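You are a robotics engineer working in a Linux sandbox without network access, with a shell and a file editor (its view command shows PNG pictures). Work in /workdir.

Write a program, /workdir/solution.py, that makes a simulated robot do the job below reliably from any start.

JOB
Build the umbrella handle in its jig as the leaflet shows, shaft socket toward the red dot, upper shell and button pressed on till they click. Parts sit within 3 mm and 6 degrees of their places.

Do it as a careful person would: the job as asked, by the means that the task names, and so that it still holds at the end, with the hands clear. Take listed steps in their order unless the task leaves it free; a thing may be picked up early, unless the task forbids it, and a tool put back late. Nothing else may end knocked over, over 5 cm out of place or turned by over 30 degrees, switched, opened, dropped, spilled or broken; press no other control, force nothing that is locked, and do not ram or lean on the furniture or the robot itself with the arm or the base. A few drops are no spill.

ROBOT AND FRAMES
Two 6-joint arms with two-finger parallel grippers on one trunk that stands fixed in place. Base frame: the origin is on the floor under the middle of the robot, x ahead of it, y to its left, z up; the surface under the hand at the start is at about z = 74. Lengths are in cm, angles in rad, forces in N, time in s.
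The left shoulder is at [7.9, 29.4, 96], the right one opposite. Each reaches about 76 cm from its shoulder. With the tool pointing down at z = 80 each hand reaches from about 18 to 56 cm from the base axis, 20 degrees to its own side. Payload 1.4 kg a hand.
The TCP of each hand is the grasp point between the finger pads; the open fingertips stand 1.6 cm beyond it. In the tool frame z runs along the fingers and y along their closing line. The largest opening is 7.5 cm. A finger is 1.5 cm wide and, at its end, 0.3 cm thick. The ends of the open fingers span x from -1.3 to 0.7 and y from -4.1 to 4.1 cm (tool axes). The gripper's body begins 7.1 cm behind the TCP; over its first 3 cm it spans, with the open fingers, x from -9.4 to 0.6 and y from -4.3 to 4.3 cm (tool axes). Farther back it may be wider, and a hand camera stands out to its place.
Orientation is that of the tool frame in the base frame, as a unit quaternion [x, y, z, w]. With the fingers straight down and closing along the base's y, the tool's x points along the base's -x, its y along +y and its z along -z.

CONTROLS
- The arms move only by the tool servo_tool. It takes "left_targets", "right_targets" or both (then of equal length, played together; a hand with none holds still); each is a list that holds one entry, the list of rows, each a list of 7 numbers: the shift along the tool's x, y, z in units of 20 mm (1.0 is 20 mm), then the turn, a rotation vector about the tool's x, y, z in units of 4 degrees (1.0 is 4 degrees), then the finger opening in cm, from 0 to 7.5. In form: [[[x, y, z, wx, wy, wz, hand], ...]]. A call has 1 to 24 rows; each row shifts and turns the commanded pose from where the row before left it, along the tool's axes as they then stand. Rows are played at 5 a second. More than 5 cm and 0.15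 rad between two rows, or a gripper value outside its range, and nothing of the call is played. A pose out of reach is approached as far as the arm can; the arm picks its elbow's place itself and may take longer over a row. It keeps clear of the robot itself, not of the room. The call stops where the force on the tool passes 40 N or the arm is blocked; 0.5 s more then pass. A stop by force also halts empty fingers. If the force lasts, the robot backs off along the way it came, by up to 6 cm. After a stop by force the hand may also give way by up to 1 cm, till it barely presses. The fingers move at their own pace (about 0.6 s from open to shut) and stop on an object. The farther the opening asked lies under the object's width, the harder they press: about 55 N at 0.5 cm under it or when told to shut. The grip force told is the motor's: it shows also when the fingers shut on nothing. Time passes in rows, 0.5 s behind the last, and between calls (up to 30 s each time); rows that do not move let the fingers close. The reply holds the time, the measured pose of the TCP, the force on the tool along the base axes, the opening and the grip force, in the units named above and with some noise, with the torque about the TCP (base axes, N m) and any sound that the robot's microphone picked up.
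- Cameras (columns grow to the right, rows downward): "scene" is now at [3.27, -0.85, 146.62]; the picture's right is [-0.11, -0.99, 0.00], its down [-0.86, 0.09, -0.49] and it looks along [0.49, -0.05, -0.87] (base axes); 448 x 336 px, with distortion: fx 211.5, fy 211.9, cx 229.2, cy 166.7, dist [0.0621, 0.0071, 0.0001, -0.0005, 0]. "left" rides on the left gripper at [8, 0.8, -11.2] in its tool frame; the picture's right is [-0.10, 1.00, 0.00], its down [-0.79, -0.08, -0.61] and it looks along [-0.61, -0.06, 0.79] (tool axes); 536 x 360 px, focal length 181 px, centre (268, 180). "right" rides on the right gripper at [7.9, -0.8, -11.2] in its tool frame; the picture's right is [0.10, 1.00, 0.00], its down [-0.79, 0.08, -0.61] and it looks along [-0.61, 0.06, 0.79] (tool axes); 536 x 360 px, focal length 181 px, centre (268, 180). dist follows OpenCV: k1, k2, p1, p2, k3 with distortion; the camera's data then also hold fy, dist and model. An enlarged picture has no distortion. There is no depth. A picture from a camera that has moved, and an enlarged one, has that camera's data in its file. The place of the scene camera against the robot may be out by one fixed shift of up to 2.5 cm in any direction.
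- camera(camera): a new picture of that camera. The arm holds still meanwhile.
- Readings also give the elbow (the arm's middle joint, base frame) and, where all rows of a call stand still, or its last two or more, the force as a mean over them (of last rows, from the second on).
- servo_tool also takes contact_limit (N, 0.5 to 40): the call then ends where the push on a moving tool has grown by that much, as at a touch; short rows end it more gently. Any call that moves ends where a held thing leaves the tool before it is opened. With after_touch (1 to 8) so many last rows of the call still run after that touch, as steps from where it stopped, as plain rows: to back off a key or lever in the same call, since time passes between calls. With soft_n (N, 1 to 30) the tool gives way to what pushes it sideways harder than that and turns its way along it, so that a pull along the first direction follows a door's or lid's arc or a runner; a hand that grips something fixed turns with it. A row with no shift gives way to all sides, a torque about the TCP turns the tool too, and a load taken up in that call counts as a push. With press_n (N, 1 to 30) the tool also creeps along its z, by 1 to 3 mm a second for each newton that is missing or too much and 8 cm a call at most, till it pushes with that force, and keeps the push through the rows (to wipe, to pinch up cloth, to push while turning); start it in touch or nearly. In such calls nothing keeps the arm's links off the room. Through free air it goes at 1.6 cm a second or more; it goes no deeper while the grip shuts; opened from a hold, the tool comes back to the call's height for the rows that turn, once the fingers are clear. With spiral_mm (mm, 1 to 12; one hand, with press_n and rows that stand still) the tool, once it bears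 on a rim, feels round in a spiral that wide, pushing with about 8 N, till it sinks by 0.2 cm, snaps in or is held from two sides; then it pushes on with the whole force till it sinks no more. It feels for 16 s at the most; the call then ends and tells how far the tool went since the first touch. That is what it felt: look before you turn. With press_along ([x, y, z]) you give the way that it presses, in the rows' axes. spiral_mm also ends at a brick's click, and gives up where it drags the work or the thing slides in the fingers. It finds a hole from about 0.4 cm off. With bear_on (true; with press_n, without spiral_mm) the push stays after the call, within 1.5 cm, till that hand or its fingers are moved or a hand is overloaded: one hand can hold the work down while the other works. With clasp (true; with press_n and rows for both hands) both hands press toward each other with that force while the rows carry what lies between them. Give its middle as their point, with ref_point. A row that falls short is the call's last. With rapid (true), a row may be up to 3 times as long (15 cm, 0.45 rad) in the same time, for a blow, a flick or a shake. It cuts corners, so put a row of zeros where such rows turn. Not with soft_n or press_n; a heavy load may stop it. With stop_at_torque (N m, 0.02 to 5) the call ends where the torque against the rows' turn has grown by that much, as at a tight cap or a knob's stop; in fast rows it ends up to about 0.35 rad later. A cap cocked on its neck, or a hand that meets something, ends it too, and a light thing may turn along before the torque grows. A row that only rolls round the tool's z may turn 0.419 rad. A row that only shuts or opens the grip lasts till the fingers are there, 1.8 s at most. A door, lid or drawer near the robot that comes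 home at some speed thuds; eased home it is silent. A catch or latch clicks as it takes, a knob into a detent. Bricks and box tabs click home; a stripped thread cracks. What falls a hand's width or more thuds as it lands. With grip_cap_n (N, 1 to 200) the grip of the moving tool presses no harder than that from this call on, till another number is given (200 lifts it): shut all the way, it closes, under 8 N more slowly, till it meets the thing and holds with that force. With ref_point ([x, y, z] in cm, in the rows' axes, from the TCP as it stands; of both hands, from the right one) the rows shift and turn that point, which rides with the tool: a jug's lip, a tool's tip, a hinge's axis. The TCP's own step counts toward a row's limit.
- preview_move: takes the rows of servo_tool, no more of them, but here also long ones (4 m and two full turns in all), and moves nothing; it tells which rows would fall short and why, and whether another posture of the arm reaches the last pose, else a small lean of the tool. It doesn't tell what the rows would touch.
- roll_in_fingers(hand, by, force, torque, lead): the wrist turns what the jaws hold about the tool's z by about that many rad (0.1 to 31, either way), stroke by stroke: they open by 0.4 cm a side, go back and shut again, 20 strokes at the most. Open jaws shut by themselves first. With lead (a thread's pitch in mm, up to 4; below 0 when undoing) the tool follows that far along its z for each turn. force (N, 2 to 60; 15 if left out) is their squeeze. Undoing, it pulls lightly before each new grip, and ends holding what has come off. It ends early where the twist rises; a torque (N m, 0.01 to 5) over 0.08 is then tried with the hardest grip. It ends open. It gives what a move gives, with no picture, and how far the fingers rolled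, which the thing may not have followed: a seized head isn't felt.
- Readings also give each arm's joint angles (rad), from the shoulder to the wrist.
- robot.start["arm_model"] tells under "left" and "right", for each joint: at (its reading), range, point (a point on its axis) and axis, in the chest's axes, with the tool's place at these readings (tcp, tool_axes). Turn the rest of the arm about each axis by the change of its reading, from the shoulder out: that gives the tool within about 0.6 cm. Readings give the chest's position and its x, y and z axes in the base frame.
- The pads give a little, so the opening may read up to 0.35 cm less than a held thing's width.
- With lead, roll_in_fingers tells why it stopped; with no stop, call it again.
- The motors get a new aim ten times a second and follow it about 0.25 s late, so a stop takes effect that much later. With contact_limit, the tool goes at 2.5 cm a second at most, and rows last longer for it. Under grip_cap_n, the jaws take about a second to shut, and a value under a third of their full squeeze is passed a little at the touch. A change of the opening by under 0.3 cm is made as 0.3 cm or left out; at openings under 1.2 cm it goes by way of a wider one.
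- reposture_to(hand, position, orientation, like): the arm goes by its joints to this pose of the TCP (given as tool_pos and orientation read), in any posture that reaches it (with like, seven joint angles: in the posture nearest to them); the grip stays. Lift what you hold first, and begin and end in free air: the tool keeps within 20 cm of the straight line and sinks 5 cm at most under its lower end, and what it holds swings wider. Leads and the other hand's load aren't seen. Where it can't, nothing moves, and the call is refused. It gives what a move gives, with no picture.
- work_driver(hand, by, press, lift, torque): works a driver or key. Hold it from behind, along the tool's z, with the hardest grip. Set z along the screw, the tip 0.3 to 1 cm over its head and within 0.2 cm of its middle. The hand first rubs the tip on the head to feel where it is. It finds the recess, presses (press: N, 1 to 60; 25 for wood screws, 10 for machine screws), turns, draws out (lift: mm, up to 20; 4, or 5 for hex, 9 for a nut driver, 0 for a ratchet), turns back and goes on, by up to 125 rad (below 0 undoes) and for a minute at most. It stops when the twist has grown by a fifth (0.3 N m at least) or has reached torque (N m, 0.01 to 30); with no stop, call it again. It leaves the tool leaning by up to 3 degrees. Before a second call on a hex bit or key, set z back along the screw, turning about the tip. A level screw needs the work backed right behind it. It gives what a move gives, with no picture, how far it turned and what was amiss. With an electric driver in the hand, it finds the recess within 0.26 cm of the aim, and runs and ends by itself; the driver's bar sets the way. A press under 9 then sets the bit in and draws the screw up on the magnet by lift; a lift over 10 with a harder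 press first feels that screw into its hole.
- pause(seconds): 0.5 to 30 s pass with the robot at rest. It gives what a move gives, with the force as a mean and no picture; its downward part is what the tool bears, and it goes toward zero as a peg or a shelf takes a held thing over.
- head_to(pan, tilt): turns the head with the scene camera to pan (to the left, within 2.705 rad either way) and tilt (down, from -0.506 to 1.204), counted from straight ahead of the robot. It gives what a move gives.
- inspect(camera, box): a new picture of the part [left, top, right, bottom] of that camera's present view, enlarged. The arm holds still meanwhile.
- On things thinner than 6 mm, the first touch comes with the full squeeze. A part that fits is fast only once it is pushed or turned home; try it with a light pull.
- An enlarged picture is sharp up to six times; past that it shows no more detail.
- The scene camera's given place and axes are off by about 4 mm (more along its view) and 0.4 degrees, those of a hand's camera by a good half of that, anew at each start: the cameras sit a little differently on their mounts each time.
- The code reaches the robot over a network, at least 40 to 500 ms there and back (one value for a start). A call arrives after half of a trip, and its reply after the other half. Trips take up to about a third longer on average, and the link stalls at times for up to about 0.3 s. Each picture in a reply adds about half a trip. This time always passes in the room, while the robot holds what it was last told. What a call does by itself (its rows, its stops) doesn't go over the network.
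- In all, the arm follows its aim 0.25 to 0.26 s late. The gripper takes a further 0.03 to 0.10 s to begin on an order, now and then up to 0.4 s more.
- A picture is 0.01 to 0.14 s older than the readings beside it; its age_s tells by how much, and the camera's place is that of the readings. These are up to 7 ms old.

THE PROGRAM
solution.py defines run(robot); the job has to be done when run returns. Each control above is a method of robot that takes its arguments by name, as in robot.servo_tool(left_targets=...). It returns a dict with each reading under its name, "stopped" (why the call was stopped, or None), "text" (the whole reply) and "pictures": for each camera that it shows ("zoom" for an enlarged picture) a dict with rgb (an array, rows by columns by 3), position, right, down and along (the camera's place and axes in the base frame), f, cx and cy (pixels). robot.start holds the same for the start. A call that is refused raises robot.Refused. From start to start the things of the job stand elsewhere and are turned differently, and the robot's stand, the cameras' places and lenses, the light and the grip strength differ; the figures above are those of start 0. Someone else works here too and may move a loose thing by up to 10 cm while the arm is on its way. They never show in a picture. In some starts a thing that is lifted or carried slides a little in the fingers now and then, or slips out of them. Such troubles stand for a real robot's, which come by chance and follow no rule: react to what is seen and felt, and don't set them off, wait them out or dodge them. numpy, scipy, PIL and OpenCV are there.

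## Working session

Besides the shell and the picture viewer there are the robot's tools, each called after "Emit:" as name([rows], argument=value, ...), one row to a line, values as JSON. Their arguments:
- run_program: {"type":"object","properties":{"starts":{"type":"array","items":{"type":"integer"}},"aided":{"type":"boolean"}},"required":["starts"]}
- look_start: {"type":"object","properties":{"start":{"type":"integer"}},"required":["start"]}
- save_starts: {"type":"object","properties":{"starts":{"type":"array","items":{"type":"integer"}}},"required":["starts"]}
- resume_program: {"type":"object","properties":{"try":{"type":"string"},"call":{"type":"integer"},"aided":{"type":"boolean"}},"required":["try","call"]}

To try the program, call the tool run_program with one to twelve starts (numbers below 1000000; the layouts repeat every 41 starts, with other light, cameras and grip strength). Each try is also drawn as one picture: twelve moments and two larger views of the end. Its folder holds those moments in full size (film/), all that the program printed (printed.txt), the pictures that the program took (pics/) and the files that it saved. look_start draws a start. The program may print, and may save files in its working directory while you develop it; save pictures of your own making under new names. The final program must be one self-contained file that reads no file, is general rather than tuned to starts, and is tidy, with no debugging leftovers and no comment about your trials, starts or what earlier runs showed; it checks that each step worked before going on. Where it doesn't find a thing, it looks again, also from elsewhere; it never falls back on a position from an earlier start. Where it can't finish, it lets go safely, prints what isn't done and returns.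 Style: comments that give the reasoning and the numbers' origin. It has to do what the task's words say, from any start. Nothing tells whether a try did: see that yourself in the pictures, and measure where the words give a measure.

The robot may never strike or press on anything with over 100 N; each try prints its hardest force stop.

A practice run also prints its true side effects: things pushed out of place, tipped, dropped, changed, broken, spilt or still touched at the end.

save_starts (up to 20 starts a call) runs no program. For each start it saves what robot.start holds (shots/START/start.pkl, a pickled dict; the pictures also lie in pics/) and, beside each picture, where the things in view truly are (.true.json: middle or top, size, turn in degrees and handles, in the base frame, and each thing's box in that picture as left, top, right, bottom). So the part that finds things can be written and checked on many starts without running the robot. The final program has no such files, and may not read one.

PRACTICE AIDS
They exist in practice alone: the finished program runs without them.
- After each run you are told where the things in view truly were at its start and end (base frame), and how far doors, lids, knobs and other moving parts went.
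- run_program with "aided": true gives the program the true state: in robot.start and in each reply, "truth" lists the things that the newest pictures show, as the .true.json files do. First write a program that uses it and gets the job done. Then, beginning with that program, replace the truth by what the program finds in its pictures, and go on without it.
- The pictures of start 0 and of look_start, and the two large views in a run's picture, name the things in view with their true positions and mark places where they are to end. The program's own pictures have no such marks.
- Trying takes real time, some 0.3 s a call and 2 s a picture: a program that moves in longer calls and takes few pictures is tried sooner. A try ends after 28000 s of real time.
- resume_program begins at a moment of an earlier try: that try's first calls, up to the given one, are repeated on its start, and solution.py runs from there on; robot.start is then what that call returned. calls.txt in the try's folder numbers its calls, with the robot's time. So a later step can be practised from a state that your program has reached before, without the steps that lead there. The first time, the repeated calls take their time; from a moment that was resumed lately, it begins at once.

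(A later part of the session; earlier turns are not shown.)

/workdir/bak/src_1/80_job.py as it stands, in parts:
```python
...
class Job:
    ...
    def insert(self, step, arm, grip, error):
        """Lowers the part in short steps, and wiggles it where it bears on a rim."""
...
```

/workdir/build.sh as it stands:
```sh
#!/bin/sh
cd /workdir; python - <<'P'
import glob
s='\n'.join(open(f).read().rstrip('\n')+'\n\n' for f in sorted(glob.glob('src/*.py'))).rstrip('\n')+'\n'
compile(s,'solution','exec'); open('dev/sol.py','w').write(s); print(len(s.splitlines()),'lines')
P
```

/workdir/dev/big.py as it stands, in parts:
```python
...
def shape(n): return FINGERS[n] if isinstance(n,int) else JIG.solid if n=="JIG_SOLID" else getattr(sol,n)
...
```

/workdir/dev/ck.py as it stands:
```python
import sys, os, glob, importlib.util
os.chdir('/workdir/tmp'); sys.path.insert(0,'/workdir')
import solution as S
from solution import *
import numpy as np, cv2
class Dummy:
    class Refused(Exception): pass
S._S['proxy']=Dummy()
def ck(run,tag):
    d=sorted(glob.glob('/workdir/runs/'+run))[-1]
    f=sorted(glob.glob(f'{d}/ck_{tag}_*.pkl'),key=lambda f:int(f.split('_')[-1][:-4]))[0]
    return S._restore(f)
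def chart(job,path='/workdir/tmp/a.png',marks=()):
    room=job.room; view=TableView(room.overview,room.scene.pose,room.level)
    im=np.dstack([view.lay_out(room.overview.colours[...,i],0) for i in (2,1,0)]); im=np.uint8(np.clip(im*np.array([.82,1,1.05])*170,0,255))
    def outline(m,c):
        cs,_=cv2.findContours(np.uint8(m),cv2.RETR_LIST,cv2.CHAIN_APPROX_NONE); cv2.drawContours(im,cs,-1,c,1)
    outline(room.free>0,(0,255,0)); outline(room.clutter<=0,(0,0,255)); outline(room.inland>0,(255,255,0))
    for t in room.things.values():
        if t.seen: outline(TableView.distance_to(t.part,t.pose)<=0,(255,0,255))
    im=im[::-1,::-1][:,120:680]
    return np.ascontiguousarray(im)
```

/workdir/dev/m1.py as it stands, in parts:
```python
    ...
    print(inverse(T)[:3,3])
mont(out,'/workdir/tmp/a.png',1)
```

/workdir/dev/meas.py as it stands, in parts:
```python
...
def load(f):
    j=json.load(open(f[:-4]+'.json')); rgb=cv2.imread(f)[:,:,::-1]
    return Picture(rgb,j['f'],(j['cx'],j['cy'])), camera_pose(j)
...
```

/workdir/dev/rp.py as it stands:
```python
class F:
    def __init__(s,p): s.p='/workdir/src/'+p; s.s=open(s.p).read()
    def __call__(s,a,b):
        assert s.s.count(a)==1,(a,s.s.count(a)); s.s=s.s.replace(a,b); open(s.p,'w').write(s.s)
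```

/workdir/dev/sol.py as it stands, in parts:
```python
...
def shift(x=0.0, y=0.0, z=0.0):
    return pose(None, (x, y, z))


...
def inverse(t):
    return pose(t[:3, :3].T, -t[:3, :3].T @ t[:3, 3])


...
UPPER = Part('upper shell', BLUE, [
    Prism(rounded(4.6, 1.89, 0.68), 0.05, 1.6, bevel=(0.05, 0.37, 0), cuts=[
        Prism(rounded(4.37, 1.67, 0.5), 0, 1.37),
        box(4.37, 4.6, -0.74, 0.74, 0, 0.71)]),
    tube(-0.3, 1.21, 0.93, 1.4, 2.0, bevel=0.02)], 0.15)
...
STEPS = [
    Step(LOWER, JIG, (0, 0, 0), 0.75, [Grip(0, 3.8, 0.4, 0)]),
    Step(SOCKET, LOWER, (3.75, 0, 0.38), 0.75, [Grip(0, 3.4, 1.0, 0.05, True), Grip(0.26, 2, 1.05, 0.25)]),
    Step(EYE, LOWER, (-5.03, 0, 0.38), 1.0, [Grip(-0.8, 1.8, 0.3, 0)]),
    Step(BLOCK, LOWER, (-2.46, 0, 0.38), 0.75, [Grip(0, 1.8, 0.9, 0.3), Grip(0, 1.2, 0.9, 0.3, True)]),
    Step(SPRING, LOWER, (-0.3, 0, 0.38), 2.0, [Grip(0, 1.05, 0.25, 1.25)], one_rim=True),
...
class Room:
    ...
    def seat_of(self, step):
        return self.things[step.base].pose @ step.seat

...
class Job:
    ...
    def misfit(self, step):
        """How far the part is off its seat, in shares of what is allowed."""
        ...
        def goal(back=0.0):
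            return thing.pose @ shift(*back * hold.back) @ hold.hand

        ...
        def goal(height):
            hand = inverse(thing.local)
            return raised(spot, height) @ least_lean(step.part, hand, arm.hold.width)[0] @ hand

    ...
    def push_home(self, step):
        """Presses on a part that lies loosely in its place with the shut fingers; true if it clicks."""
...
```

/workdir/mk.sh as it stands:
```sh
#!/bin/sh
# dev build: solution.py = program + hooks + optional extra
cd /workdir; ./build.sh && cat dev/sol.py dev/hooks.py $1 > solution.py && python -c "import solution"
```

```bash
cd /workdir; for d in runs/05[0-3]_*; do [ -f $d/log.txt ] || continue; echo "== $d"; awk '/CHECKPOINT 6/{on=1} /CHECKPOINT 7/{on=0} on' $d/log.txt | awk '/>> place upper/{p=1} p' | grep -E "watch rel|heard|misfit upper|<< lower|sweep|TROUBLE|push_home" | awk '/watch rel/{w=$0; next} /<< lower/{printf "L%s ", $NF; next} /sweep/{printf "S "; next} {if(w){print ""; print w; w=""}; print}' | cut -c1-130; done 2>/dev/null | head -170
```

```text
== runs/050_start272
L0.18 
[ 577   852.3]    watch rel [-0.029  0.035  0.208] [0.4 0.  0.1]
[ 584   864.0]     servo_tool left {}   ['heard: snap'] pos [47.56, 15.04, 78.05] F [1.34, -1.11, 13.9] gap 3.74 36.9

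[ 590   871.2]    watch rel [-0.024 -0.021  0.122] [0.4 0.1 0.1]
[ 590   871.2]    misfit upper shell 0.35 [-0.013  0.017  0.104] [-0.2  0.6 -0.1]
== runs/050_start273
L0.11 
[ 650  1195.1]    watch rel [ 0.13  -0.013  0.172] [ 0.3 -0.5 -0. ]
[ 656  1207.8]     servo_tool left {}   ['heard: snap'] pos [47.61, 7.61, 78.47] F [3.27, -2.06, 11.54] gap 3.74 35.3

[ 662  1216.5]    watch rel [-0.144  0.029  0.257] [ 0.2 -0.7  0.1]
[ 662  1216.5]    misfit upper shell 0.18 [-0.02  -0.044  0.049] [-0.   0.4 -0.3]
== runs/050_start274
L0.0 
[ 615   983.1]    watch rel [0.054 0.057 0.15 ] [ 0.2 -0.5  0.2]
[ 622   995.9]     servo_tool left {}   ['heard: snap'] pos [50.9, 3.74, 78.47] F [-0.04, -0.89, 12.5] gap 3.74 35.7

[ 628  1004.2]    watch rel [0.214 0.033 0.404] [ 0.4 -0.2  0.1]
[ 628  1004.2]    misfit upper shell 0.24 [ 0.057 -0.001  0.008] [ 0.   0.1 -0.2]
== runs/050_start275
L0.11 
[ 473   693.7]    watch rel [0.016 0.05  0.187] [ 0.2 -0.1  0.2]
[ 480   705.4]     servo_tool left {}   ['heard: snap'] pos [44.44, 10.67, 78.34] F [0.77, -0.87, 12.6] gap 3.75 39.0

[ 486   712.5]    watch rel [0.131 0.147 0.294] [ 0.3 -0.3  0.3]
[ 486   712.5]    misfit upper shell 0.29 [-0.006  0.034  0.088] [-0.6  0.5 -0.1]
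== runs/050_start277
L0.0 
[ 476   813.0]    watch rel [-0.014  0.031  0.059] [ 0.  -0.1 -0. ]
[ 483   827.4]     servo_tool left {}   ['heard: snap'] pos [48.17, 1.04, 78.0] F [0.53, -1.11, 12.46] gap 3.75 35.9

[ 489   836.6]    watch rel [ 0.028 -0.165  0.025] [-0.2 -0.3  0.2]
[ 489   836.6]    misfit upper shell 0.23 [ 0.041 -0.056 -0.025] [-1.   0.1  0. ]
== runs/050_start278
L0.14 
[ 456   816.9]    watch rel [0.013 0.063 0.24 ] [ 0.5 -0.2  0.2]
[ 463   831.9]     servo_tool left {}   ['heard: snap'] pos [51.07, 10.26, 78.32] F [0.41, -0.43, 12.33] gap 3.74 37.3

[ 469   840.5]    watch rel [-0.12   0.129  0.213] [-0.6  0.3  0.3]
[ 469   840.5]    misfit upper shell 0.35 [-0.024  0.059  0.082] [-1.5  0.7 -0.1]
== runs/050_start279
L0.11 
[ 468   802.9]    watch rel [-0.011  0.081  0.224] [ 0.3 -0.1  0.1]
[ 476   818.1]     servo_tool left {}   ['heard: snap'] pos [44.33, 9.8, 78.25] F [0.58, -1.2, 13.52] gap 3.74 40.2

[ 482   826.1]    watch rel [0.153 0.145 0.459] [0.  0.2 0.2]
[ 482   826.1]    misfit upper shell 0.43 [-0.047  0.052  0.13 ] [-0.1  0.3 -0.2]
== runs/050_start280
L0.0 
[ 603   976.1]    watch rel [0.109 0.042 0.157] [ 0.2 -0.9  0.1]
[ 610   989.2]     servo_tool left {}   ['heard: snap'] pos [54.46, 7.68, 78.02] F [-0.84, 0.07, 12.8] gap 3.74 36.7

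[ 616   997.8]    watch rel [-0.182 -0.072 -0.096] [ 0.1 -0.9  0.3]
[ 616   997.8]    misfit upper shell 0.1 [-0.003 -0.026  0.016] [-0.5  0.1 -0.1]
== runs/050_start281
L0.0 
[ 571   870.1]    watch rel [0.007 0.06  0.157] [-0.2  0.2  0.4]
[ 579   885.1]     servo_tool left {}   ['heard: snap'] pos [54.49, 6.97, 78.41] F [-1.36, 0.14, 14.48] gap 3.74 35.3

[ 585   893.7]    watch rel [0.075 0.069 0.177] [-0.2  0.4  0.2]
[ 585   893.7]    misfit upper shell 0.2 [ 0.047 -0.015  0.042] [-0.4  0.2  0.1]
== runs/050_start282
L0.0 
[ 503   803.3]    watch rel [0.041 0.044 0.156] [ 0.2 -0.2  0.2]
[ 510   816.7]     servo_tool left {}   ['heard: snap'] pos [51.27, 10.78, 78.79] F [-1.34, 0.17, 12.51] gap 3.72 35.6

[ 516   825.1]    watch rel [0.404 0.146 0.387] [-0.3  0.2  0.2]
[ 516   825.1]    misfit upper shell 0.08 [-0.018 -0.005  0.024] [-0.1  0.3 -0.2]
== runs/051_start284
L0.0 
[ 430   648.0]    watch rel [0.064 0.11  0.125] [ 0.3 -0.2 -0.4]
[ 438   661.6]     servo_tool right {}   ['heard: snap'] pos [48.69, -28.88, 78.23] F [-1.29, 0.27, 12.19] gap 3.75 32.5

[ 444   669.1]    watch rel [0.276 0.095 0.478] [-0.5 -0.3 -0.6]
[ 444   669.1]    misfit upper shell 0.93 [ 0.067 -0.022 -0.278] [-1.1  0.9 -0.4]
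== runs/051_start285
L0.0 
[ 561   936.6]    watch rel [0.081 0.073 0.145] [ 0.3 -0.6  0.1]
[ 568   950.0]     servo_tool left {}   ['heard: snap'] pos [51.34, 10.85, 78.26] F [2.41, -1.72, 13.45] gap 3.74 33.7

[ 574   958.1]    watch rel [-0.121  0.065  0.079] [-0.  -0.3  0.3]
[ 574   958.1]    misfit upper shell 0.31 [-0.042  0.055  0.03 ] [-0.4 -0.3 -0.2]
== runs/051_start287
L0.13 
[ 471   926.6]    watch rel [ 0.057 -0.022  0.216] [-0.4 -0.2 -0. ]
[ 478   942.3]     servo_tool left {}   ['heard: snap'] pos [53.66, 6.37, 78.19] F [-0.14, 0.3, 13.53] gap 3.76 32.8

[ 484   952.0]    watch rel [ 0.072 -0.127  0.113] [-0.9 -0.2  0.3]
[ 484   952.0]    misfit upper shell 0.2 [ 0.011 -0.03   0.027] [-1.   0.2 -0. ]
== runs/051_start294
L0.13 
[ 569   986.8]    watch rel [0.021 0.066 0.214] [-0.2  0.   0.2]
[ 577  1002.3]     servo_tool left {}   ['heard: snap'] pos [44.33, 18.01, 78.3] F [-1.88, -0.16, 14.67] gap 3.74 37.5

[ 583  1010.7]    watch rel [-0.043 -0.06   0.017] [0.3 0.3 0. ]
[ 583  1010.7]    misfit upper shell 0.17 [-0.006  0.008  0.052] [-0.2  0.7 -0.1]
== runs/051_start298
L0.1 
[ 450   714.0]    watch rel [0.019 0.11  0.166] [ 0.6 -0.3  0.4]
[ 457   728.0]     servo_tool left {}   ['heard: snap'] pos [48.8, 1.6, 78.23] F [-1.28, 1.35, 12.3] gap 3.73 36.3

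[ 463   736.6]    watch rel [-0.076 -0.038  0.061] [ 0.1 -0.3  0.8]
[ 463   736.6]    misfit upper shell 0.13 [0.001 0.002 0.002] [-0.5  0.1  0.4]
== runs/051_start303
L0.14 
[ 468   745.0]    watch rel [ 0.038 -0.046  0.223] [-0.1  0.2 -0. ]
[ 474   756.9]     servo_tool left {}   ['heard: snap'] pos [53.72, 6.33, 78.24] F [-1.59, -0.07, 11.44] gap 3.74 39.4

[ 480   765.5]    watch rel [-0.242 -0.018  0.161] [-0.7  0.1  0.5]
[ 480   765.5]    misfit upper shell 0.33 [-0.022 -0.007  0.038] [-1.7 -0.   0. ]
== runs/051_start304
L0.09 
[ 603  1100.0]    watch rel [-0.017  0.065  0.149] [ 0.6  0.1 -0.1]
[ 612  1118.2]     servo_tool left {}   ['heard: snap'] pos [47.81, 21.46, 78.11] F [0.8, 0.25, 16.21] gap 3.74 33.9

[ 618  1126.7]    watch rel [ 0.022 -0.172  0.322] [ 0.7  0.7 -0. ]
[ 618  1126.7]    misfit upper shell 0.29 [-0.004 -0.069 -0.087] [-0.6 -0.2  0.1]
== runs/051_start307
L0.0 
[ 579  1100.3]    watch rel [0.067 0.063 0.185] [ 0.2 -0.1  0.1]
[ 586  1115.4]     servo_tool left {}   ['heard: snap'] pos [54.52, 6.51, 78.62] F [2.66, -1.56, 13.03] gap 3.74 37.3

[ 592  1124.6]    watch rel [-0.047 -0.021  0.079] [0.1 0.1 0.1]
[ 592  1124.6]    misfit upper shell 0.17 [0.017 0.003 0.041] [-0.8  0.2 -0.2]
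== runs/051_start312
L0.0 
[ 444   667.1]    watch rel [0.03  0.013 0.132] [ 0.1  0.  -0. ]
[ 451   680.4]     servo_tool left {}   ['heard: snap'] pos [43.75, 17.86, 78.77] F [-0.01, -0.42, 12.48] gap 3.72 37.5

[ 457   688.3]    watch rel [-0.189 -0.06   0.112] [-0.3  0.8  0.2]
[ 457   688.3]    misfit upper shell 0.11 [-0.009  0.005 -0.003] [-0.3  0.4 -0.2]
== runs/051_start317
== runs/052_start317
== runs/053_start288
L0.0 
[ 537   842.4]    watch rel [0.016 0.043 0.143] [ 0.1 -0.2  0.3]
[ 544   855.0]     servo_tool left {}   ['heard: snap'] pos [51.03, 3.89, 78.3] F [-1.59, 0.98, 13.24] gap 3.74 34.5

[ 550   862.8]    watch rel [-0.382  0.027  0.089] [ 0.  -0.   0.6]
[ 550   862.8]    misfit upper shell 0.83 [-0.161 -0.079 -0.25 ] [-0.8 -0.4  0.4]
== runs/053_start289
L0.0 
[ 486   929.7]    watch rel [0.034 0.05  0.058] [ 0.4 -0.1 -0.1]
[ 493   945.2]     servo_tool left {}   ['heard: snap'] pos [50.85, 3.73, 78.17] F [-1.18, 0.53, 12.52] gap 3.72 40.0

[ 499   954.6]    watch rel [-0.079  0.011 -0.14 ] [ 0.2 -0.2  0.1]
[ 499   954.6]    misfit upper shell 0.37 [-0.01   0.013 -0.111] [-1.2 -0.7  0.1]
== runs/053_start292
L0.0 
[ 523   872.2]    watch rel [0.023 0.01  0.15 ] [-0.  -0.6 -0.2]
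[ 531   886.6]     servo_tool left {}   ['heard: snap'] pos [47.81, 6.37, 78.74] F [0.63, -0.27, 14.44] gap 3.74 32.6

[ 537   895.2]    watch rel [0.162 0.212 0.387] [-0.4  0.   0. ]
[ 537   895.2]    misfit upper shell 0.55 [-0.096  0.081 -0.105] [-1.   0.   0.3]
== runs/053_start293
L0.16 
[ 448   796.6]    watch rel [-0.041  0.022  0.205] [0.2 0.2 0. ]
[ 455   810.3]     servo_tool left {}   ['heard: snap'] pos [43.85, 7.47, 78.09] F [-2.19, 1.19, 12.99] gap 3.74 37.5

[ 461   818.3]    watch rel [-0.067  0.119  0.117] [0.2 0.4 0.2]
[ 461   818.3]    misfit upper shell 0.34 [-0.026  0.01   0.103] [-0.3  0.4 -0.2]
== runs/053_start302
L0.0 
[ 551   775.0]    watch rel [0.152 0.047 0.11 ] [ 0.2 -0.4  0. ]
[ 559   790.0]     servo_tool left {}   ['heard: snap'] pos [43.68, 11.27, 78.15] F [0.72, -0.42, 14.64] gap 3.72 35.5

[ 565   798.3]    watch rel [-0.056  0.041  0.165] [ 0.2 -0.3 -0.4]
[ 565   798.3]    misfit upper shell 0.16 [ 0.016 -0.006 -0.022] [-0.6  0.2 -0.5]
```

```bash
cd /workdir; ls runs/054_start347/pics | grep png | awk -F_ '$1>=520 && $1<=640 {printf "%s ", $1}'; echo; sed -n 480,522p runs/054_start347/calls.txt | awk '{printf "%s:%s:%s ", $1,$2,substr($4,1,3)}'; python - <<'E'
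import cv2, numpy as np, glob, os
fs=[f for f in sorted(glob.glob('runs/054_start347/pics/*_zoom.png')) if 548<=int(os.path.basename(f)[:3])<=637]
print(len(fs))
ims=[]
for f in fs:
    im=cv2.imread(f); h,w=im.shape[:2]; im=im[:,w//2-130:w//2+130]; im=cv2.resize(im,(200,277),interpolation=cv2.INTER_AREA); cv2.putText(im,os.path.basename(f)[:3],(4,20),0,0.6,(0,255,255),2); ims.append(im)
while len(ims)%10: ims.append(ims[0]*0)
cv2.imwrite('tmp/a.png',np.vstack([np.hstack(ims[i:i+10]) for i in range(0,len(ims),10)]))
E
```

```text
520 522 524 526 528 534 537 538 540 542 544 546 548 550 552 560 563 564 566 569 571 573 575 577 579 581 586 589 590 592 594 596 598 600 602 604 607 609 615 618 619 621 623 625 627 629 631 637 
480:1009.3:ser 481:1014.3:ser 482:1019.3:ser 483:1019.9:ins 484:1021.6:ser 485:1023.8:ser 486:1024.3:ins 487:1025.3:ins 488:1028.0:ser 489:1028.5:ins 490:1030.6:ser 491:1031.1:ins 492:1033.2:ser 493:1033.8:ins 494:1035.9:ser 495:1036.5:ins 496:1038.6:ser 497:1039.0:ins 498:1041.4:ser 499:1041.9:ins 500:1044.0:ser 501:1044.5:ins 502:1046.6:ser 503:1048.2:ser 504:1049.9:ser 505:1051.5:ser 506:1053.1:ser 507:1058.2:ser 508:1063.2:ser 509:1063.6:ins 510:1065.6:ser 511:1067.8:ser 512:1068.3:ins 513:1069.2:ins 514:1072.0:ser 515:1072.6:ins 516:1074.7:ser 517:1075.3:ins 518:1077.6:ser 519:1078.1:ins 520:1080.3:ser 521:1080.9:ins 522:1083.2:ser 36
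```

View /workdir/tmp/a.png

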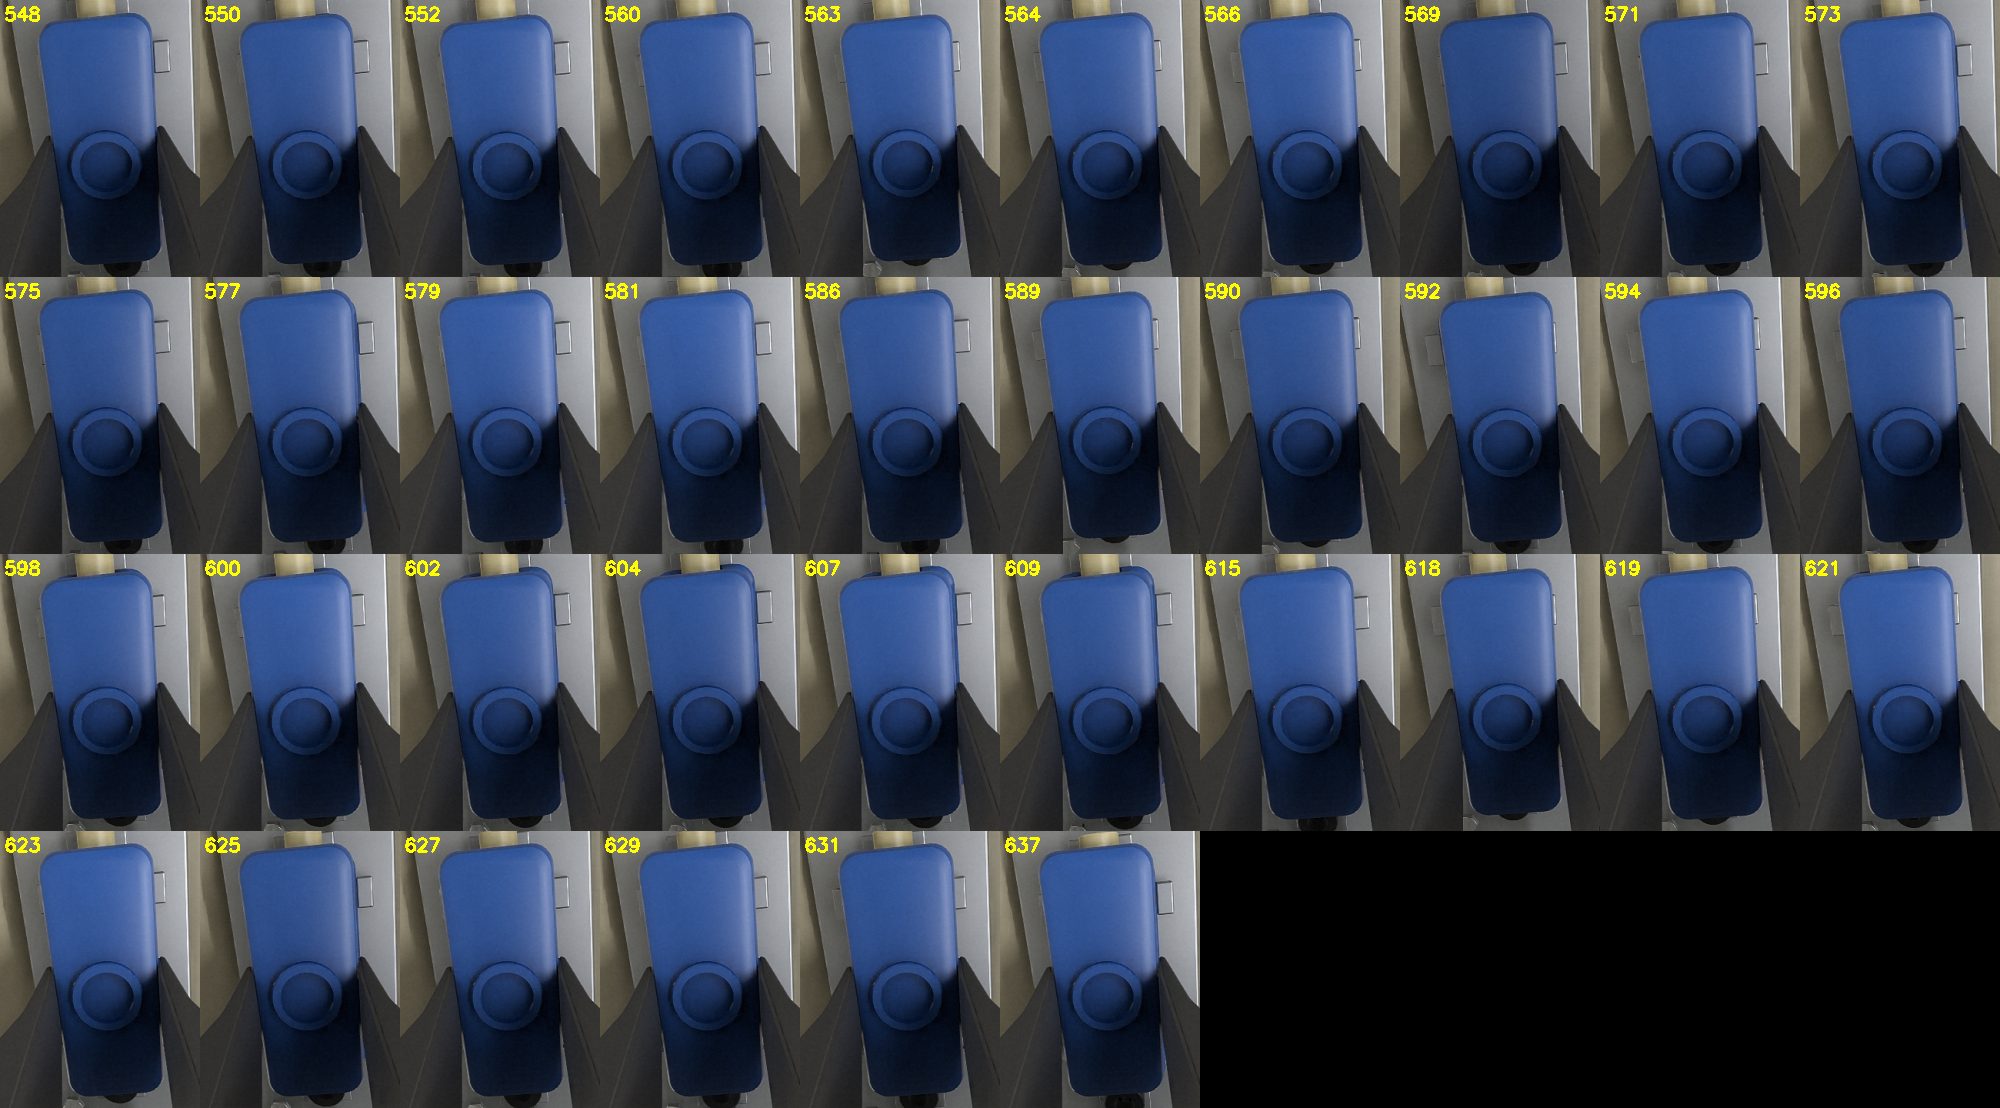

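```bash
cd /workdir; ./mk.sh
```

```text
2617 lines
```

Emit:
run_program(starts=[347])

```text
start 347: the program ran to its end; ended at 1209 s after 571 calls; force stops 0; side effects: none; picture: runs/055_start347/film.png
truly, at the start (base frame, cm): blue lower shell middle [51.9, 20.9, 75.2], turned 0.0 degrees; cream shaft socket middle [41.3, 23.0, 75.0], turned -30.0 degrees; white catch middle [49.6, -8.0, 74.5], turned 104.0 degrees; yellow lock block middle [34.9, 14.5, 74.8], turned 50.0 degrees; black strap eye middle [43.5, -5.9, 74.5], turned 40.0 degrees; blue upper shell middle [54.7, -16.0, 75.0], turned 74.0 degrees; red button middle [47.1, 13.5, 74.6], turned -89.0 degrees; blue parts box middle [38.0, -31.0, 76.0], turned -86.0 degrees; yellow parts box middle [48.0, -31.0, 76.0], turned -93.0 degrees; green parts box middle [58.0, -31.0, 76.0], turned -88.0 degrees; small brown carton left bottom flap middle [39.0, -51.5, 74.9], turned to 0.0 degrees (shut 90.0, open 0.0)
truly, at the end (base frame, cm): blue lower shell middle [54.0, 6.5, 76.2], turned -90.0 degrees; cream shaft socket middle [54.0, 2.7, 76.4], turned -90.0 degrees; white catch middle [54.0, 6.3, 76.8], turned -91.0 degrees; yellow lock block middle [54.0, 8.9, 76.2], turned 90.0 degrees; black strap eye middle [54.0, 11.5, 75.9], turned -90.0 degrees; blue upper shell middle [54.0, 6.5, 77.4], turned -91.0 degrees; red button middle [54.0, 6.8, 78.6], turned -50.0 degrees; small brown carton left bottom flap middle [39.0, -51.5, 74.9], turned to 0.0 degrees (shut 90.0, open 0.0); small brown carton front bottom flap middle [38.6, -55.0, 74.2], turned to 0.0 degrees (shut 90.0, open 0.0); blue parts box middle [38.0, -31.0, 76.0], turned -86.0 degrees;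 small brown carton back bottom flap middle [38.6, -72.0, 75.2], turned to 0.0 degrees (shut 90.0, open 0.0); small brown carton left wall middle [48.0, -51.5, 74.9], turned to 2.0 degrees (shut 90.0, open 0.0); small brown carton middle [48.0, -55.0, 74.2], turned -90.0 degrees
truly, parts that move: small brown carton left bottom flap turns from 90 (shut) to 0 (open) degrees: 0 at the start, 0 to 0 on the way, 0 at the end; small brown carton front bottom flap turns from 90 (shut) to 0 (open) degrees: 0 at the start, 0 to 0 on the way, 0 at the end; small brown carton left wall turns from 90 (shut) to 0 (open) degrees: 2 at the start, 2 to 2 on the way, 2 at the end; small brown carton left top flap turns from 90 (shut) to 0 (open) degrees: 0 at the start, 0 to 0 on the way, 0 at the end; small brown carton back bottom flap turns from 90 (shut) to 0 (open) degrees: 0 at the start, 0 to 0 on the way, 0 at the end; small brown carton front top flap turns from 90 (shut) to 0 (open) degrees: 0 at the start, 0 to 0 on the way, 0 at the end
The handle is built.
calls 571 clock 1209 real 1703 cpu 92
```

```bash
cd /workdir; cp bak/final_clean_15.py solution.py; awk '/CHECKPOINT 6/{on=1} /CHECKPOINT 7/{on=0} on' runs/055_start347/log.txt | awk '/>> place upper/{p=1} p' | cut -c1-210 | head -90; python - <<'E'
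import json,glob,os
for f in sorted(glob.glob('runs/054_start347/pics/*_zoom.json')):
    n=int(os.path.basename(f)[:3])
    if 470<=n<=651:
        j=json.load(open(f)); print(n,j['position'],round(j['f']),end=' | ')
E
```

```text
[ 447   960.0] >> place upper shell left
[ 447   960.0] >> travel left [53.3  6.3 80.5]
[ 452   980.5] #217 left  upper shell  ok  sup 0.93 col 0.72 share 0.82 chi   0.3 d 16 off [-0.004 -0.016 -0.008] [-0.4  0.1  0. ] 
[ 453   980.5] #218 left  jig          ok  sup 0.96 col 0.81 share 0.41 chi   1.1 d 20 off [-0.188  0.019 -0.152] [-0.2  0.1  0.2] 
[ 454   980.5] #219 left  jig          ok  sup 0.98 col 0.69 share 0.21 chi   0.9 d 20 off [ 0.002  0.008 -0.006] [-0.  -0.1 -0. ] 
[ 454   980.5] #220 left  lower shell  BAD sup 0.00 col 0.00 share 0.00 chi   0.0 d 20 off [0. 0. 0.] [0. 0. 0.] 
[ 454   980.5] #221 left  upper shell  ok  sup 0.95 col 0.70 share 0.82 chi   0.1 d 16 off [-0.001 -0.005  0.001] [-0.2  0.   0. ] 
[ 454   980.5]    watch rel [0.311 0.321 2.956] [ 0.1  0.3 -0.3]
[ 455   986.4]  gl l [53.57  6.27 79.83] r-a [ 0.23 -0.04  0.25] dq [  0   8 -28  21   4  -3] F [-0.76, -0.14, 0.44] gap 3.74 rel [0.017 0.234 1.628] [ 0.   0.3 -0.2]
[ 456   986.4] #222 left  jig          ok  sup 0.97 col 0.61 share 0.21 chi   0.6 d 19 off [0.061 0.028 0.052] [ 0.1 -0.  -0. ] 
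[ 456   986.4] #223 left  lower shell  ok  sup 1.00 col 0.95 share 0.03 chi   0.3 d 19 off [-0.015 -0.017  0.002] [ 0.   0.  -0.2] 
[ 456   986.4] #224 left  upper shell  ok  sup 0.84 col 0.74 share 0.82 chi   0.1 d 16 off [ 0.001 -0.006  0.002] [-0.1  0.   0. ] 
[ 456   986.4]    watch rel [-0.029  0.223  1.575] [-0.2  0.3  0.1]
[ 457   989.3]  gl l [53.3   6.32 79.01] r-a [ 0.1  -0.05 -0.3 ] dq [  0  12 -12   2   1   0] F [2.98, -0.97, -0.16] gap 3.74 rel [-0.014 -0.037  0.806] [-0.3  0.   0.3]
[ 458   989.3] #225 left  jig          ok  sup 0.98 col 0.61 share 0.22 chi   0.2 d 18 off [ 0.036 -0.005  0.013] [ 0. -0. -0.] 
[ 458   989.3] #226 left  lower shell  BAD sup 0.00 col 0.00 share 0.00 chi   0.0 d 18 off [0. 0. 0.] [0. 0. 0.] 
[ 458   989.3] #227 left  upper shell  ok  sup 0.93 col 0.73 share 0.82 chi   0.3 d 16 off [ 0.003 -0.001  0.004] [-0.2  0.   0.2] 
[ 458   989.3]    watch rel [-0.046 -0.033  0.797] [-0.5  0.1  0.4]
[ 459   992.3]  gl l [53.31  6.32 78.98] r-a [ 0.09 -0.06 -0.09] dq [  1  10 -17  12   1   4] F [-1.15, 0.48, 0.11] gap 3.74 rel [-0.01  -0.03   0.784] [-0.5  0.1  0.4]
[ 460   992.3] #228 left  jig          ok  sup 1.00 col 0.61 share 0.21 chi   0.4 d 18 off [ 0.038 -0.019 -0.01 ] [-0. -0. -0.] 
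[ 460   992.3] #229 left  lower shell  BAD sup 0.00 col 0.00 share 0.00 chi   0.0 d 18 off [0. 0. 0.] [0. 0. 0.] 
[ 460   992.3] #230 left  upper shell  ok  sup 0.91 col 0.72 share 0.82 chi   0.0 d 16 off [ 0.    -0.001  0.003] [-0.1  0.   0. ] 
[ 460   992.3]    watch rel [-0.047 -0.013  0.796] [-0.5  0.1  0.5]
[ 461   995.1]  gl l [53.42  6.29 78.9 ] r-a [ 0.17 -0.1   0.05] dq [  1   6 -15   7   2   3] F [1.17, -0.44, -0.24] gap 3.74 rel [0.023 0.097 0.706] [0.1 0.  0.3]
[ 462   995.1] #231 left  jig          ok  sup 0.99 col 0.59 share 0.20 chi   0.4 d 18 off [ 0.021 -0.024 -0.026] [-0.  0.  0.] 
[ 462   995.1] #232 left  lower shell  BAD sup 0.00 col 0.00 share 0.00 chi   0.0 d 18 off [0. 0. 0.] [0. 0. 0.] 
[ 462   995.1] #233 left  upper shell  ok  sup 0.84 col 0.75 share 0.82 chi   0.6 d 16 off [-0.001 -0.007  0.003] [-0.  -0.  -0.2] 
[ 462   995.1]    watch rel [0.    0.112 0.735] [0.1 0.  0. ]
[ 463   998.0]  gl l [53.25  6.44 78.62] r-a [ 0.04  0.03 -0.26] dq [  0  10 -11   6   2   1] F [2.83, -1.16, -0.54] gap 3.74 rel [-0.132 -0.099  0.429] [-0.3  0.1 -0. ]
[ 464   999.7]  gl l [53.28  6.35 78.6 ] r-a [ 0.02  0.02 -0.05] dq [ 0  3 -6  5  3  2] F [-0.95, 0.26, 0.01] gap 3.74 rel [-0.043 -0.062  0.412] [-0.2  0.1  0. ]
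[ 465  1001.4]  gl l [53.3   6.33 78.58] r-a [0.   0.02 0.15] dq [ 0  0 -6 10  3  2] F [-2.34, 0.32, -0.02] gap 3.74 rel [-0.023 -0.043  0.387] [-0.2  0.1  0. ]
[ 466  1003.0]  gl l [53.27  6.32 78.51] r-a [-0.05  0.03  0.31] dq [ 0 -6 -2 11  3  2] F [-2.05, 0.76, 1.27] gap 3.74 rel [-0.013 -0.074  0.324] [-0.2  0.1  0. ]
[ 467  1004.7]  gl l [53.29  6.31 78.46] r-a [-0.08  0.03  0.56] dq [ 0 -9 -6 20  1  0] F [-3.7, 1.41, 2.27] gap 3.74 rel [-0.    -0.057  0.271] [-0.2  0.  -0.1]
[ 468  1006.3]  gl l [53.29  6.29 78.43] r-a [-0.11  0.01  0.83] dq [  0 -17  -1  21   0   1] F [-2.71, 1.03, 3.38] gap 3.74 rel [ 0.023 -0.054  0.236] [-0.2 -0.1 -0. ]
[ 469  1008.0]  gl l [53.3   6.27 78.4 ] r-a [-0.13 -0.02  1.09] dq [  0 -21  -4  28  -1   1] F [-4.36, 1.32, 3.91] gap 3.74 rel [ 0.046 -0.047  0.213] [-0.2 -0.1 -0.1]
[ 470  1009.7]  gl l [53.29  6.22 78.38] r-a [-0.16 -0.1   1.34] dq [  1 -25  -6  35  -3   2] F [-4.14, 1.73, 4.72] gap 3.74 rel [ 0.098 -0.06   0.191] [-0.3 -0.2 -0.1]
[ 470  1009.7] << lower 0.19
[ 471  1009.7] #234 left  jig          ok  sup 0.96 col 0.58 share 0.22 chi   0.7 d 18 off [-0.024 -0.041 -0.127] [-0.1  0.1 -0. ] 
[ 471  1009.7] #235 left  lower shell  BAD sup 0.00 col 0.00 share 0.00 chi   0.0 d 18 off [0. 0. 0.] [0. 0. 0.] 
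[ 471  1009.7] #236 left  upper shell  ok  sup 0.95 col 0.73 share 0.82 chi   0.4 d 16 off [-0.002  0.004 -0.002] [-0.1  0.   0.2] 
[ 471  1009.7]    watch rel [ 0.118 -0.016  0.316] [-0.3 -0.3  0.1]
[ 472  1013.3]  gl l [53.27  6.21 78.54] r-a [ 0.47 -0.38  1.04] dq [  0 -11 -11   0 -13   1] F [-1.71, 0.61, 1.82] gap 3.74 rel [ 0.105 -0.076  0.357] [-0.6 -0.2  0.2]
[ 473  1015.6]  gl l [53.24  6.26 78.44] r-a [ 0.97 -0.72  1.91] dq [  0 -21 -21  -3 -26   1] F [-2.8, 0.85, 3.54] gap 3.74 rel [ 0.048 -0.116  0.25 ] [-0.8 -0.   0.2]
[ 474  1018.1]  gl l [53.23  6.25 78.35] r-a [ 1.52 -1.13  2.77] dq [  0 -31 -31  -9 -39   1] F [0.53, -0.01, 6.3] gap 3.74 rel [ 0.053 -0.132  0.162] [-0.8  0.1  0.1]
[ 475  1020.3]  gl l [53.18  6.34 78.24] r-a [ 2.05 -1.45  3.6 ] dq [  0 -44 -36 -16 -51   3] F [-1.12, 0.49, 7.5] gap 3.74 rel [-0.043 -0.192  0.057] [-1.   0.2  0.3]
[ 476  1022.5]     servo_tool left {}   ['heard: snap'] pos [53.84, 6.54, 78.27] F [0.37, -0.16, 10.12] gap 3.74 39.4
[ 476  1022.5]  gl l [53.15  6.41 78.11] r-a [ 2.62 -1.8   4.37] dq [  0 -56 -41 -25 -60   5] F [0.37, -0.16, 10.12] gap 3.74 rel [-0.126 -0.217 -0.08 ] [-1.1  0.6  0.4]
[ 477  1026.1]  gl l [53.26  6.23 78.43] r-a [-0.05  0.03 -0.02] dq [ 0  2 -5  8  3  1] F [0.46, 0.13, 0.44] gap 3.74 rel [ 0.074 -0.087  0.246] [-0.6 -0.   0.2]
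[ 477  1026.1] >> let_go left
[ 478  1028.0]  grip 5.14 gap 5.14 moved [ 0.05 -0.01  0.09]
[ 479  1029.2]  gl l [53.71  6.11 79.03] r-a [ 0.22 -0.02  0.13] dq [ 0  0 -4 -3  1  3] F None gap 5.14 
[ 480  1032.2]  gl l [53.46  6.16 81.13] r-a [-0.04  0.03 -0.76] dq [ 0 16 -1 -5  0  1] F [-0.21, 0.42, -1.0] gap 5.14 
[ 480  1032.2] >> check_seat upper shell left
[ 481  1032.2] #237 left  jig          ok  sup 0.95 col 0.79 share 0.70 chi   0.2 d 20 off [-0.019 -0.005  0.03 ] [ 0.  -0.  -0.1] 
[ 482  1032.2] #238 left  jig          ok  sup 0.97 col 0.67 share 0.34 chi   0.6 d 20 off [ 0.004 -0.004  0.02 ] [-0. -0.  0.] 
[ 482  1032.2] #239 left  lower shell  BAD sup 0.00 col 0.00 share 0.00 chi   0.0 d 20 off [0. 0. 0.] [0. 0. 0.] 
[ 482  1032.2]    watch rel [ 0.093 -0.039  0.297] [-0.8  0.   0.2]
[ 482  1032.2] >> shows_at_seat upper shell left
[ 482  1032.2] #240 left  upper shell  ok  sup 0.95 col 0.89 share 0.98 chi   1.5 d 19 off [ 0.07  -0.054  0.055] [-2.2  0.5  0.2] 
[ 482  1032.2] << shows_at_seat True
[ 482  1032.2]    misfit upper shell 0.43 [ 0.024 -0.018  0.051] [-2.1  0.5  0.2]
[ 482  1032.2] << check_seat True
477 [31.63, -8.26, 87.5] 516 | 486 [46.38, -2.95, 92.94] 552 | 487 [46.38, -2.95, 92.94] 617 | 489 [46.33, -3.19, 91.72] 570 | 491 [46.19, -3.34, 89.77] 515 | 493 [46.16, -3.31, 89.1] 504 | 495 [46.31, -3.43, 89.23] 510 | 499 [46.17, -3.19, 90.51] 502 | 505 [52.91, 1.91, 93.71] 521 | 506 [52.91, 1.91, 93.71] 492 | 507 [52.91, 1.9, 93.71] 341 | 508 [52.91, 1.9, 93.71] 527 | 510 [52.43, 2.22, 92.4] 532 | 512 [52.48, 2.3, 92.39] 538 | 514 [52.58, 2.31, 92.64] 538 | 516 [52.69, 2.26, 92.64] 538 | 518 [52.55, 2.34, 92.33] 538 | 520 [52.63, 2.32, 92.3] 538 | 522 [52.52, 2.33, 92.07] 538 | 524 [52.51, 2.27, 92.03] 538 | 526 [52.52, 2.29, 92.0] 538 | 528 [52.52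, 2.28, 91.97] 538 | 534 [52.67, 2.22, 91.9] 538 | 537 [52.74, 2.27, 92.79] 525 | 538 [52.74, 2.27, 92.8] 532 | 540 [52.56, 2.37, 92.33] 532 | 542 [52.57, 2.43, 92.32] 532 | 544 [52.57, 2.4, 92.34] 535 | 546 [52.61, 2.37, 92.36] 535 | 548 [52.56, 2.38, 92.17] 535 | 550 [52.5, 2.4, 92.0] 532 | 552 [52.51, 2.39, 92.0] 532 | 560 [52.56, 2.3, 91.93] 538 | 563 [52.54, 2.35, 92.98] 525 | 564 [52.55, 2.35, 92.99] 538 | 566 [52.35, 2.33, 92.54] 538 | 569 [52.4, 2.11, 92.63] 538 | 571 [52.41, 2.12, 92.61] 538 | 573 [52.47, 2.09, 92.61] 538 | 575 [52.43, 2.05, 92.26] 538 | 577 [52.5, 2.07, 92.28] 538 | 579 [52.41, 2.03, 92.13] 538 | 581 [52.4, 2.07, 91.98] 538 | 586 [52.42, 1.97, 91.88] 538 | 589 [52.47, 1.99, 92.81] 525 | 590 [52.47, 1.99, 92.82] 538 | 592 [52.34, 2.28, 92.31] 532 | 594 [52.41, 2.33, 92.32] 538 | 596 [52.47, 2.38, 92.34] 538 | 598 [52.53, 2.5, 92.4] 527 | 600 [52.54, 2.5, 92.41] 529 | 602 [52.54, 2.67, 92.27] 527 | 604 [52.57, 2.59, 92.23] 532 | 607 [52.59, 2.58, 92.22] 529 | 609 [52.54, 2.6, 92.06] 527 | 615 [52.4, 2.48, 91.99] 538 | 618 [52.34, 2.43, 92.92] 525 | 619 [52.34, 2.42, 92.93] 538 | 621 [52.21, 2.33, 92.57] 538 | 623 [52.34, 2.25, 92.83] 538 | 625 [52.37, 2.08, 92.81] 538 | 627 [52.26, 2.04, 92.58] 538 | 629 [52.28, 2.07, 92.4] 538 | 631 [52.27, 2.06, 92.1] 538 | 637 [52.51, 2.06, 91.81] 538 | 650 [52.0, 2.12, 94.13] 360 | 651 [52.0, 2.12, 94.13] 617 | 
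```

```bash
cd /workdir; python - <<'E'
import sys; sys.path.insert(0,'dev')
from rp import F
r=F('80_job.py')
r('''                return left * (lift + left > step.entry - 0.5)
''','''                return left * (lift + left > step.entry - 0.5)
            if step.part is UPPER:
                # Its snaps hold it up by 0.15 cm and its height is told to 0.25; the socket would catch it at 0.7.
                return left * (left > 0.45)
''')
r('''            if arm.snapped or (not left and np.linalg.norm((goal(lift) - arm.pose)[:2, 3]) < 0.5):
''','''            is_in = not left and np.linalg.norm((goal(lift) - arm.pose)[:2, 3]) < 0.5
            if arm.snapped or (is_in and self.may_press(step)):
''')
r('''    def shows_at_seat(self, step, camera, picture, doubt):
''','''    def may_press(self, step):
        """The upper shell can slide on the lower one's rim, and a click is final: it has to be within 0.2 cm."""
        off = inverse(self.room.seat_of(step)) @ self.things[step.part].pose
        return step.part is not UPPER or np.linalg.norm(off[:2, 3]) < 0.2

    def shows_at_seat(self, step, camera, picture, doubt):
''')
r('''        return self.things[step.part].seen and self.misfit(step) < 2.2 and self.push_home(step)
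''','''        near = self.things[step.part].seen and self.misfit(step) < 2.2
        return near and self.may_press(step) and self.push_home(step)
''')
E
./mk.sh; awk 'length>120' dev/sol.py; diff bak/final_clean_15.py dev/sol.py; cd dev; python - <<'E'
from ck import *
job=ck('055_start347',7)
for s in STEPS: print(s.part.name, job.may_press(s), (inverse(job.room.seat_of(s))@job.things[s.part].pose)[:3,3])
t=job.things[UPPER]; t.local=t.local@shift(0.3); print(job.may_press(STEPS[6]))
E
cd ..; cp -r src bak/src_16; cp dev/sol.py solution.py; cp dev/sol.py bak/final_clean_16.py
```

```text
2627 lines
2194a2195,2199
>     def may_press(self, step):
>         """The upper shell can slide on the lower one's rim, and a click is final: it has to be within 0.2 cm."""
>         off = inverse(self.room.seat_of(step)) @ self.things[step.part].pose
>         return step.part is not UPPER or np.linalg.norm(off[:2, 3]) < 0.2
> 
2357a2363,2365
>             if step.part is UPPER:
>                 # Its snaps hold it up by 0.15 cm and its height is told to 0.25; the socket would catch it at 0.7.
>                 return left * (left > 0.45)
2388c2396,2397
<             if arm.snapped or (not left and np.linalg.norm((goal(lift) - arm.pose)[:2, 3]) < 0.5):
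---
>             is_in = not left and np.linalg.norm((goal(lift) - arm.pose)[:2, 3]) < 0.5
>             if arm.snapped or (is_in and self.may_press(step)):
2526c2535,2536
<         return self.things[step.part].seen and self.misfit(step) < 2.2 and self.push_home(step)
---
>         near = self.things[step.part].seen and self.misfit(step) < 2.2
>         return near and self.may_press(step) and self.push_home(step)
lower shell True [ 0.079 -0.025 -0.01 ]
shaft socket True [ 0.044 -0.037  0.064]
strap eye True [ 0.054 -0.036  0.115]
lock block True [ 0.016 -0.048  0.11 ]
spring True [-0.003 -0.022 -0.057]
catch True [0.002 0.031 0.048]
upper shell True [ 0.024 -0.018  0.051]
button True [-6.647 -6.674 -4.112]
False
```

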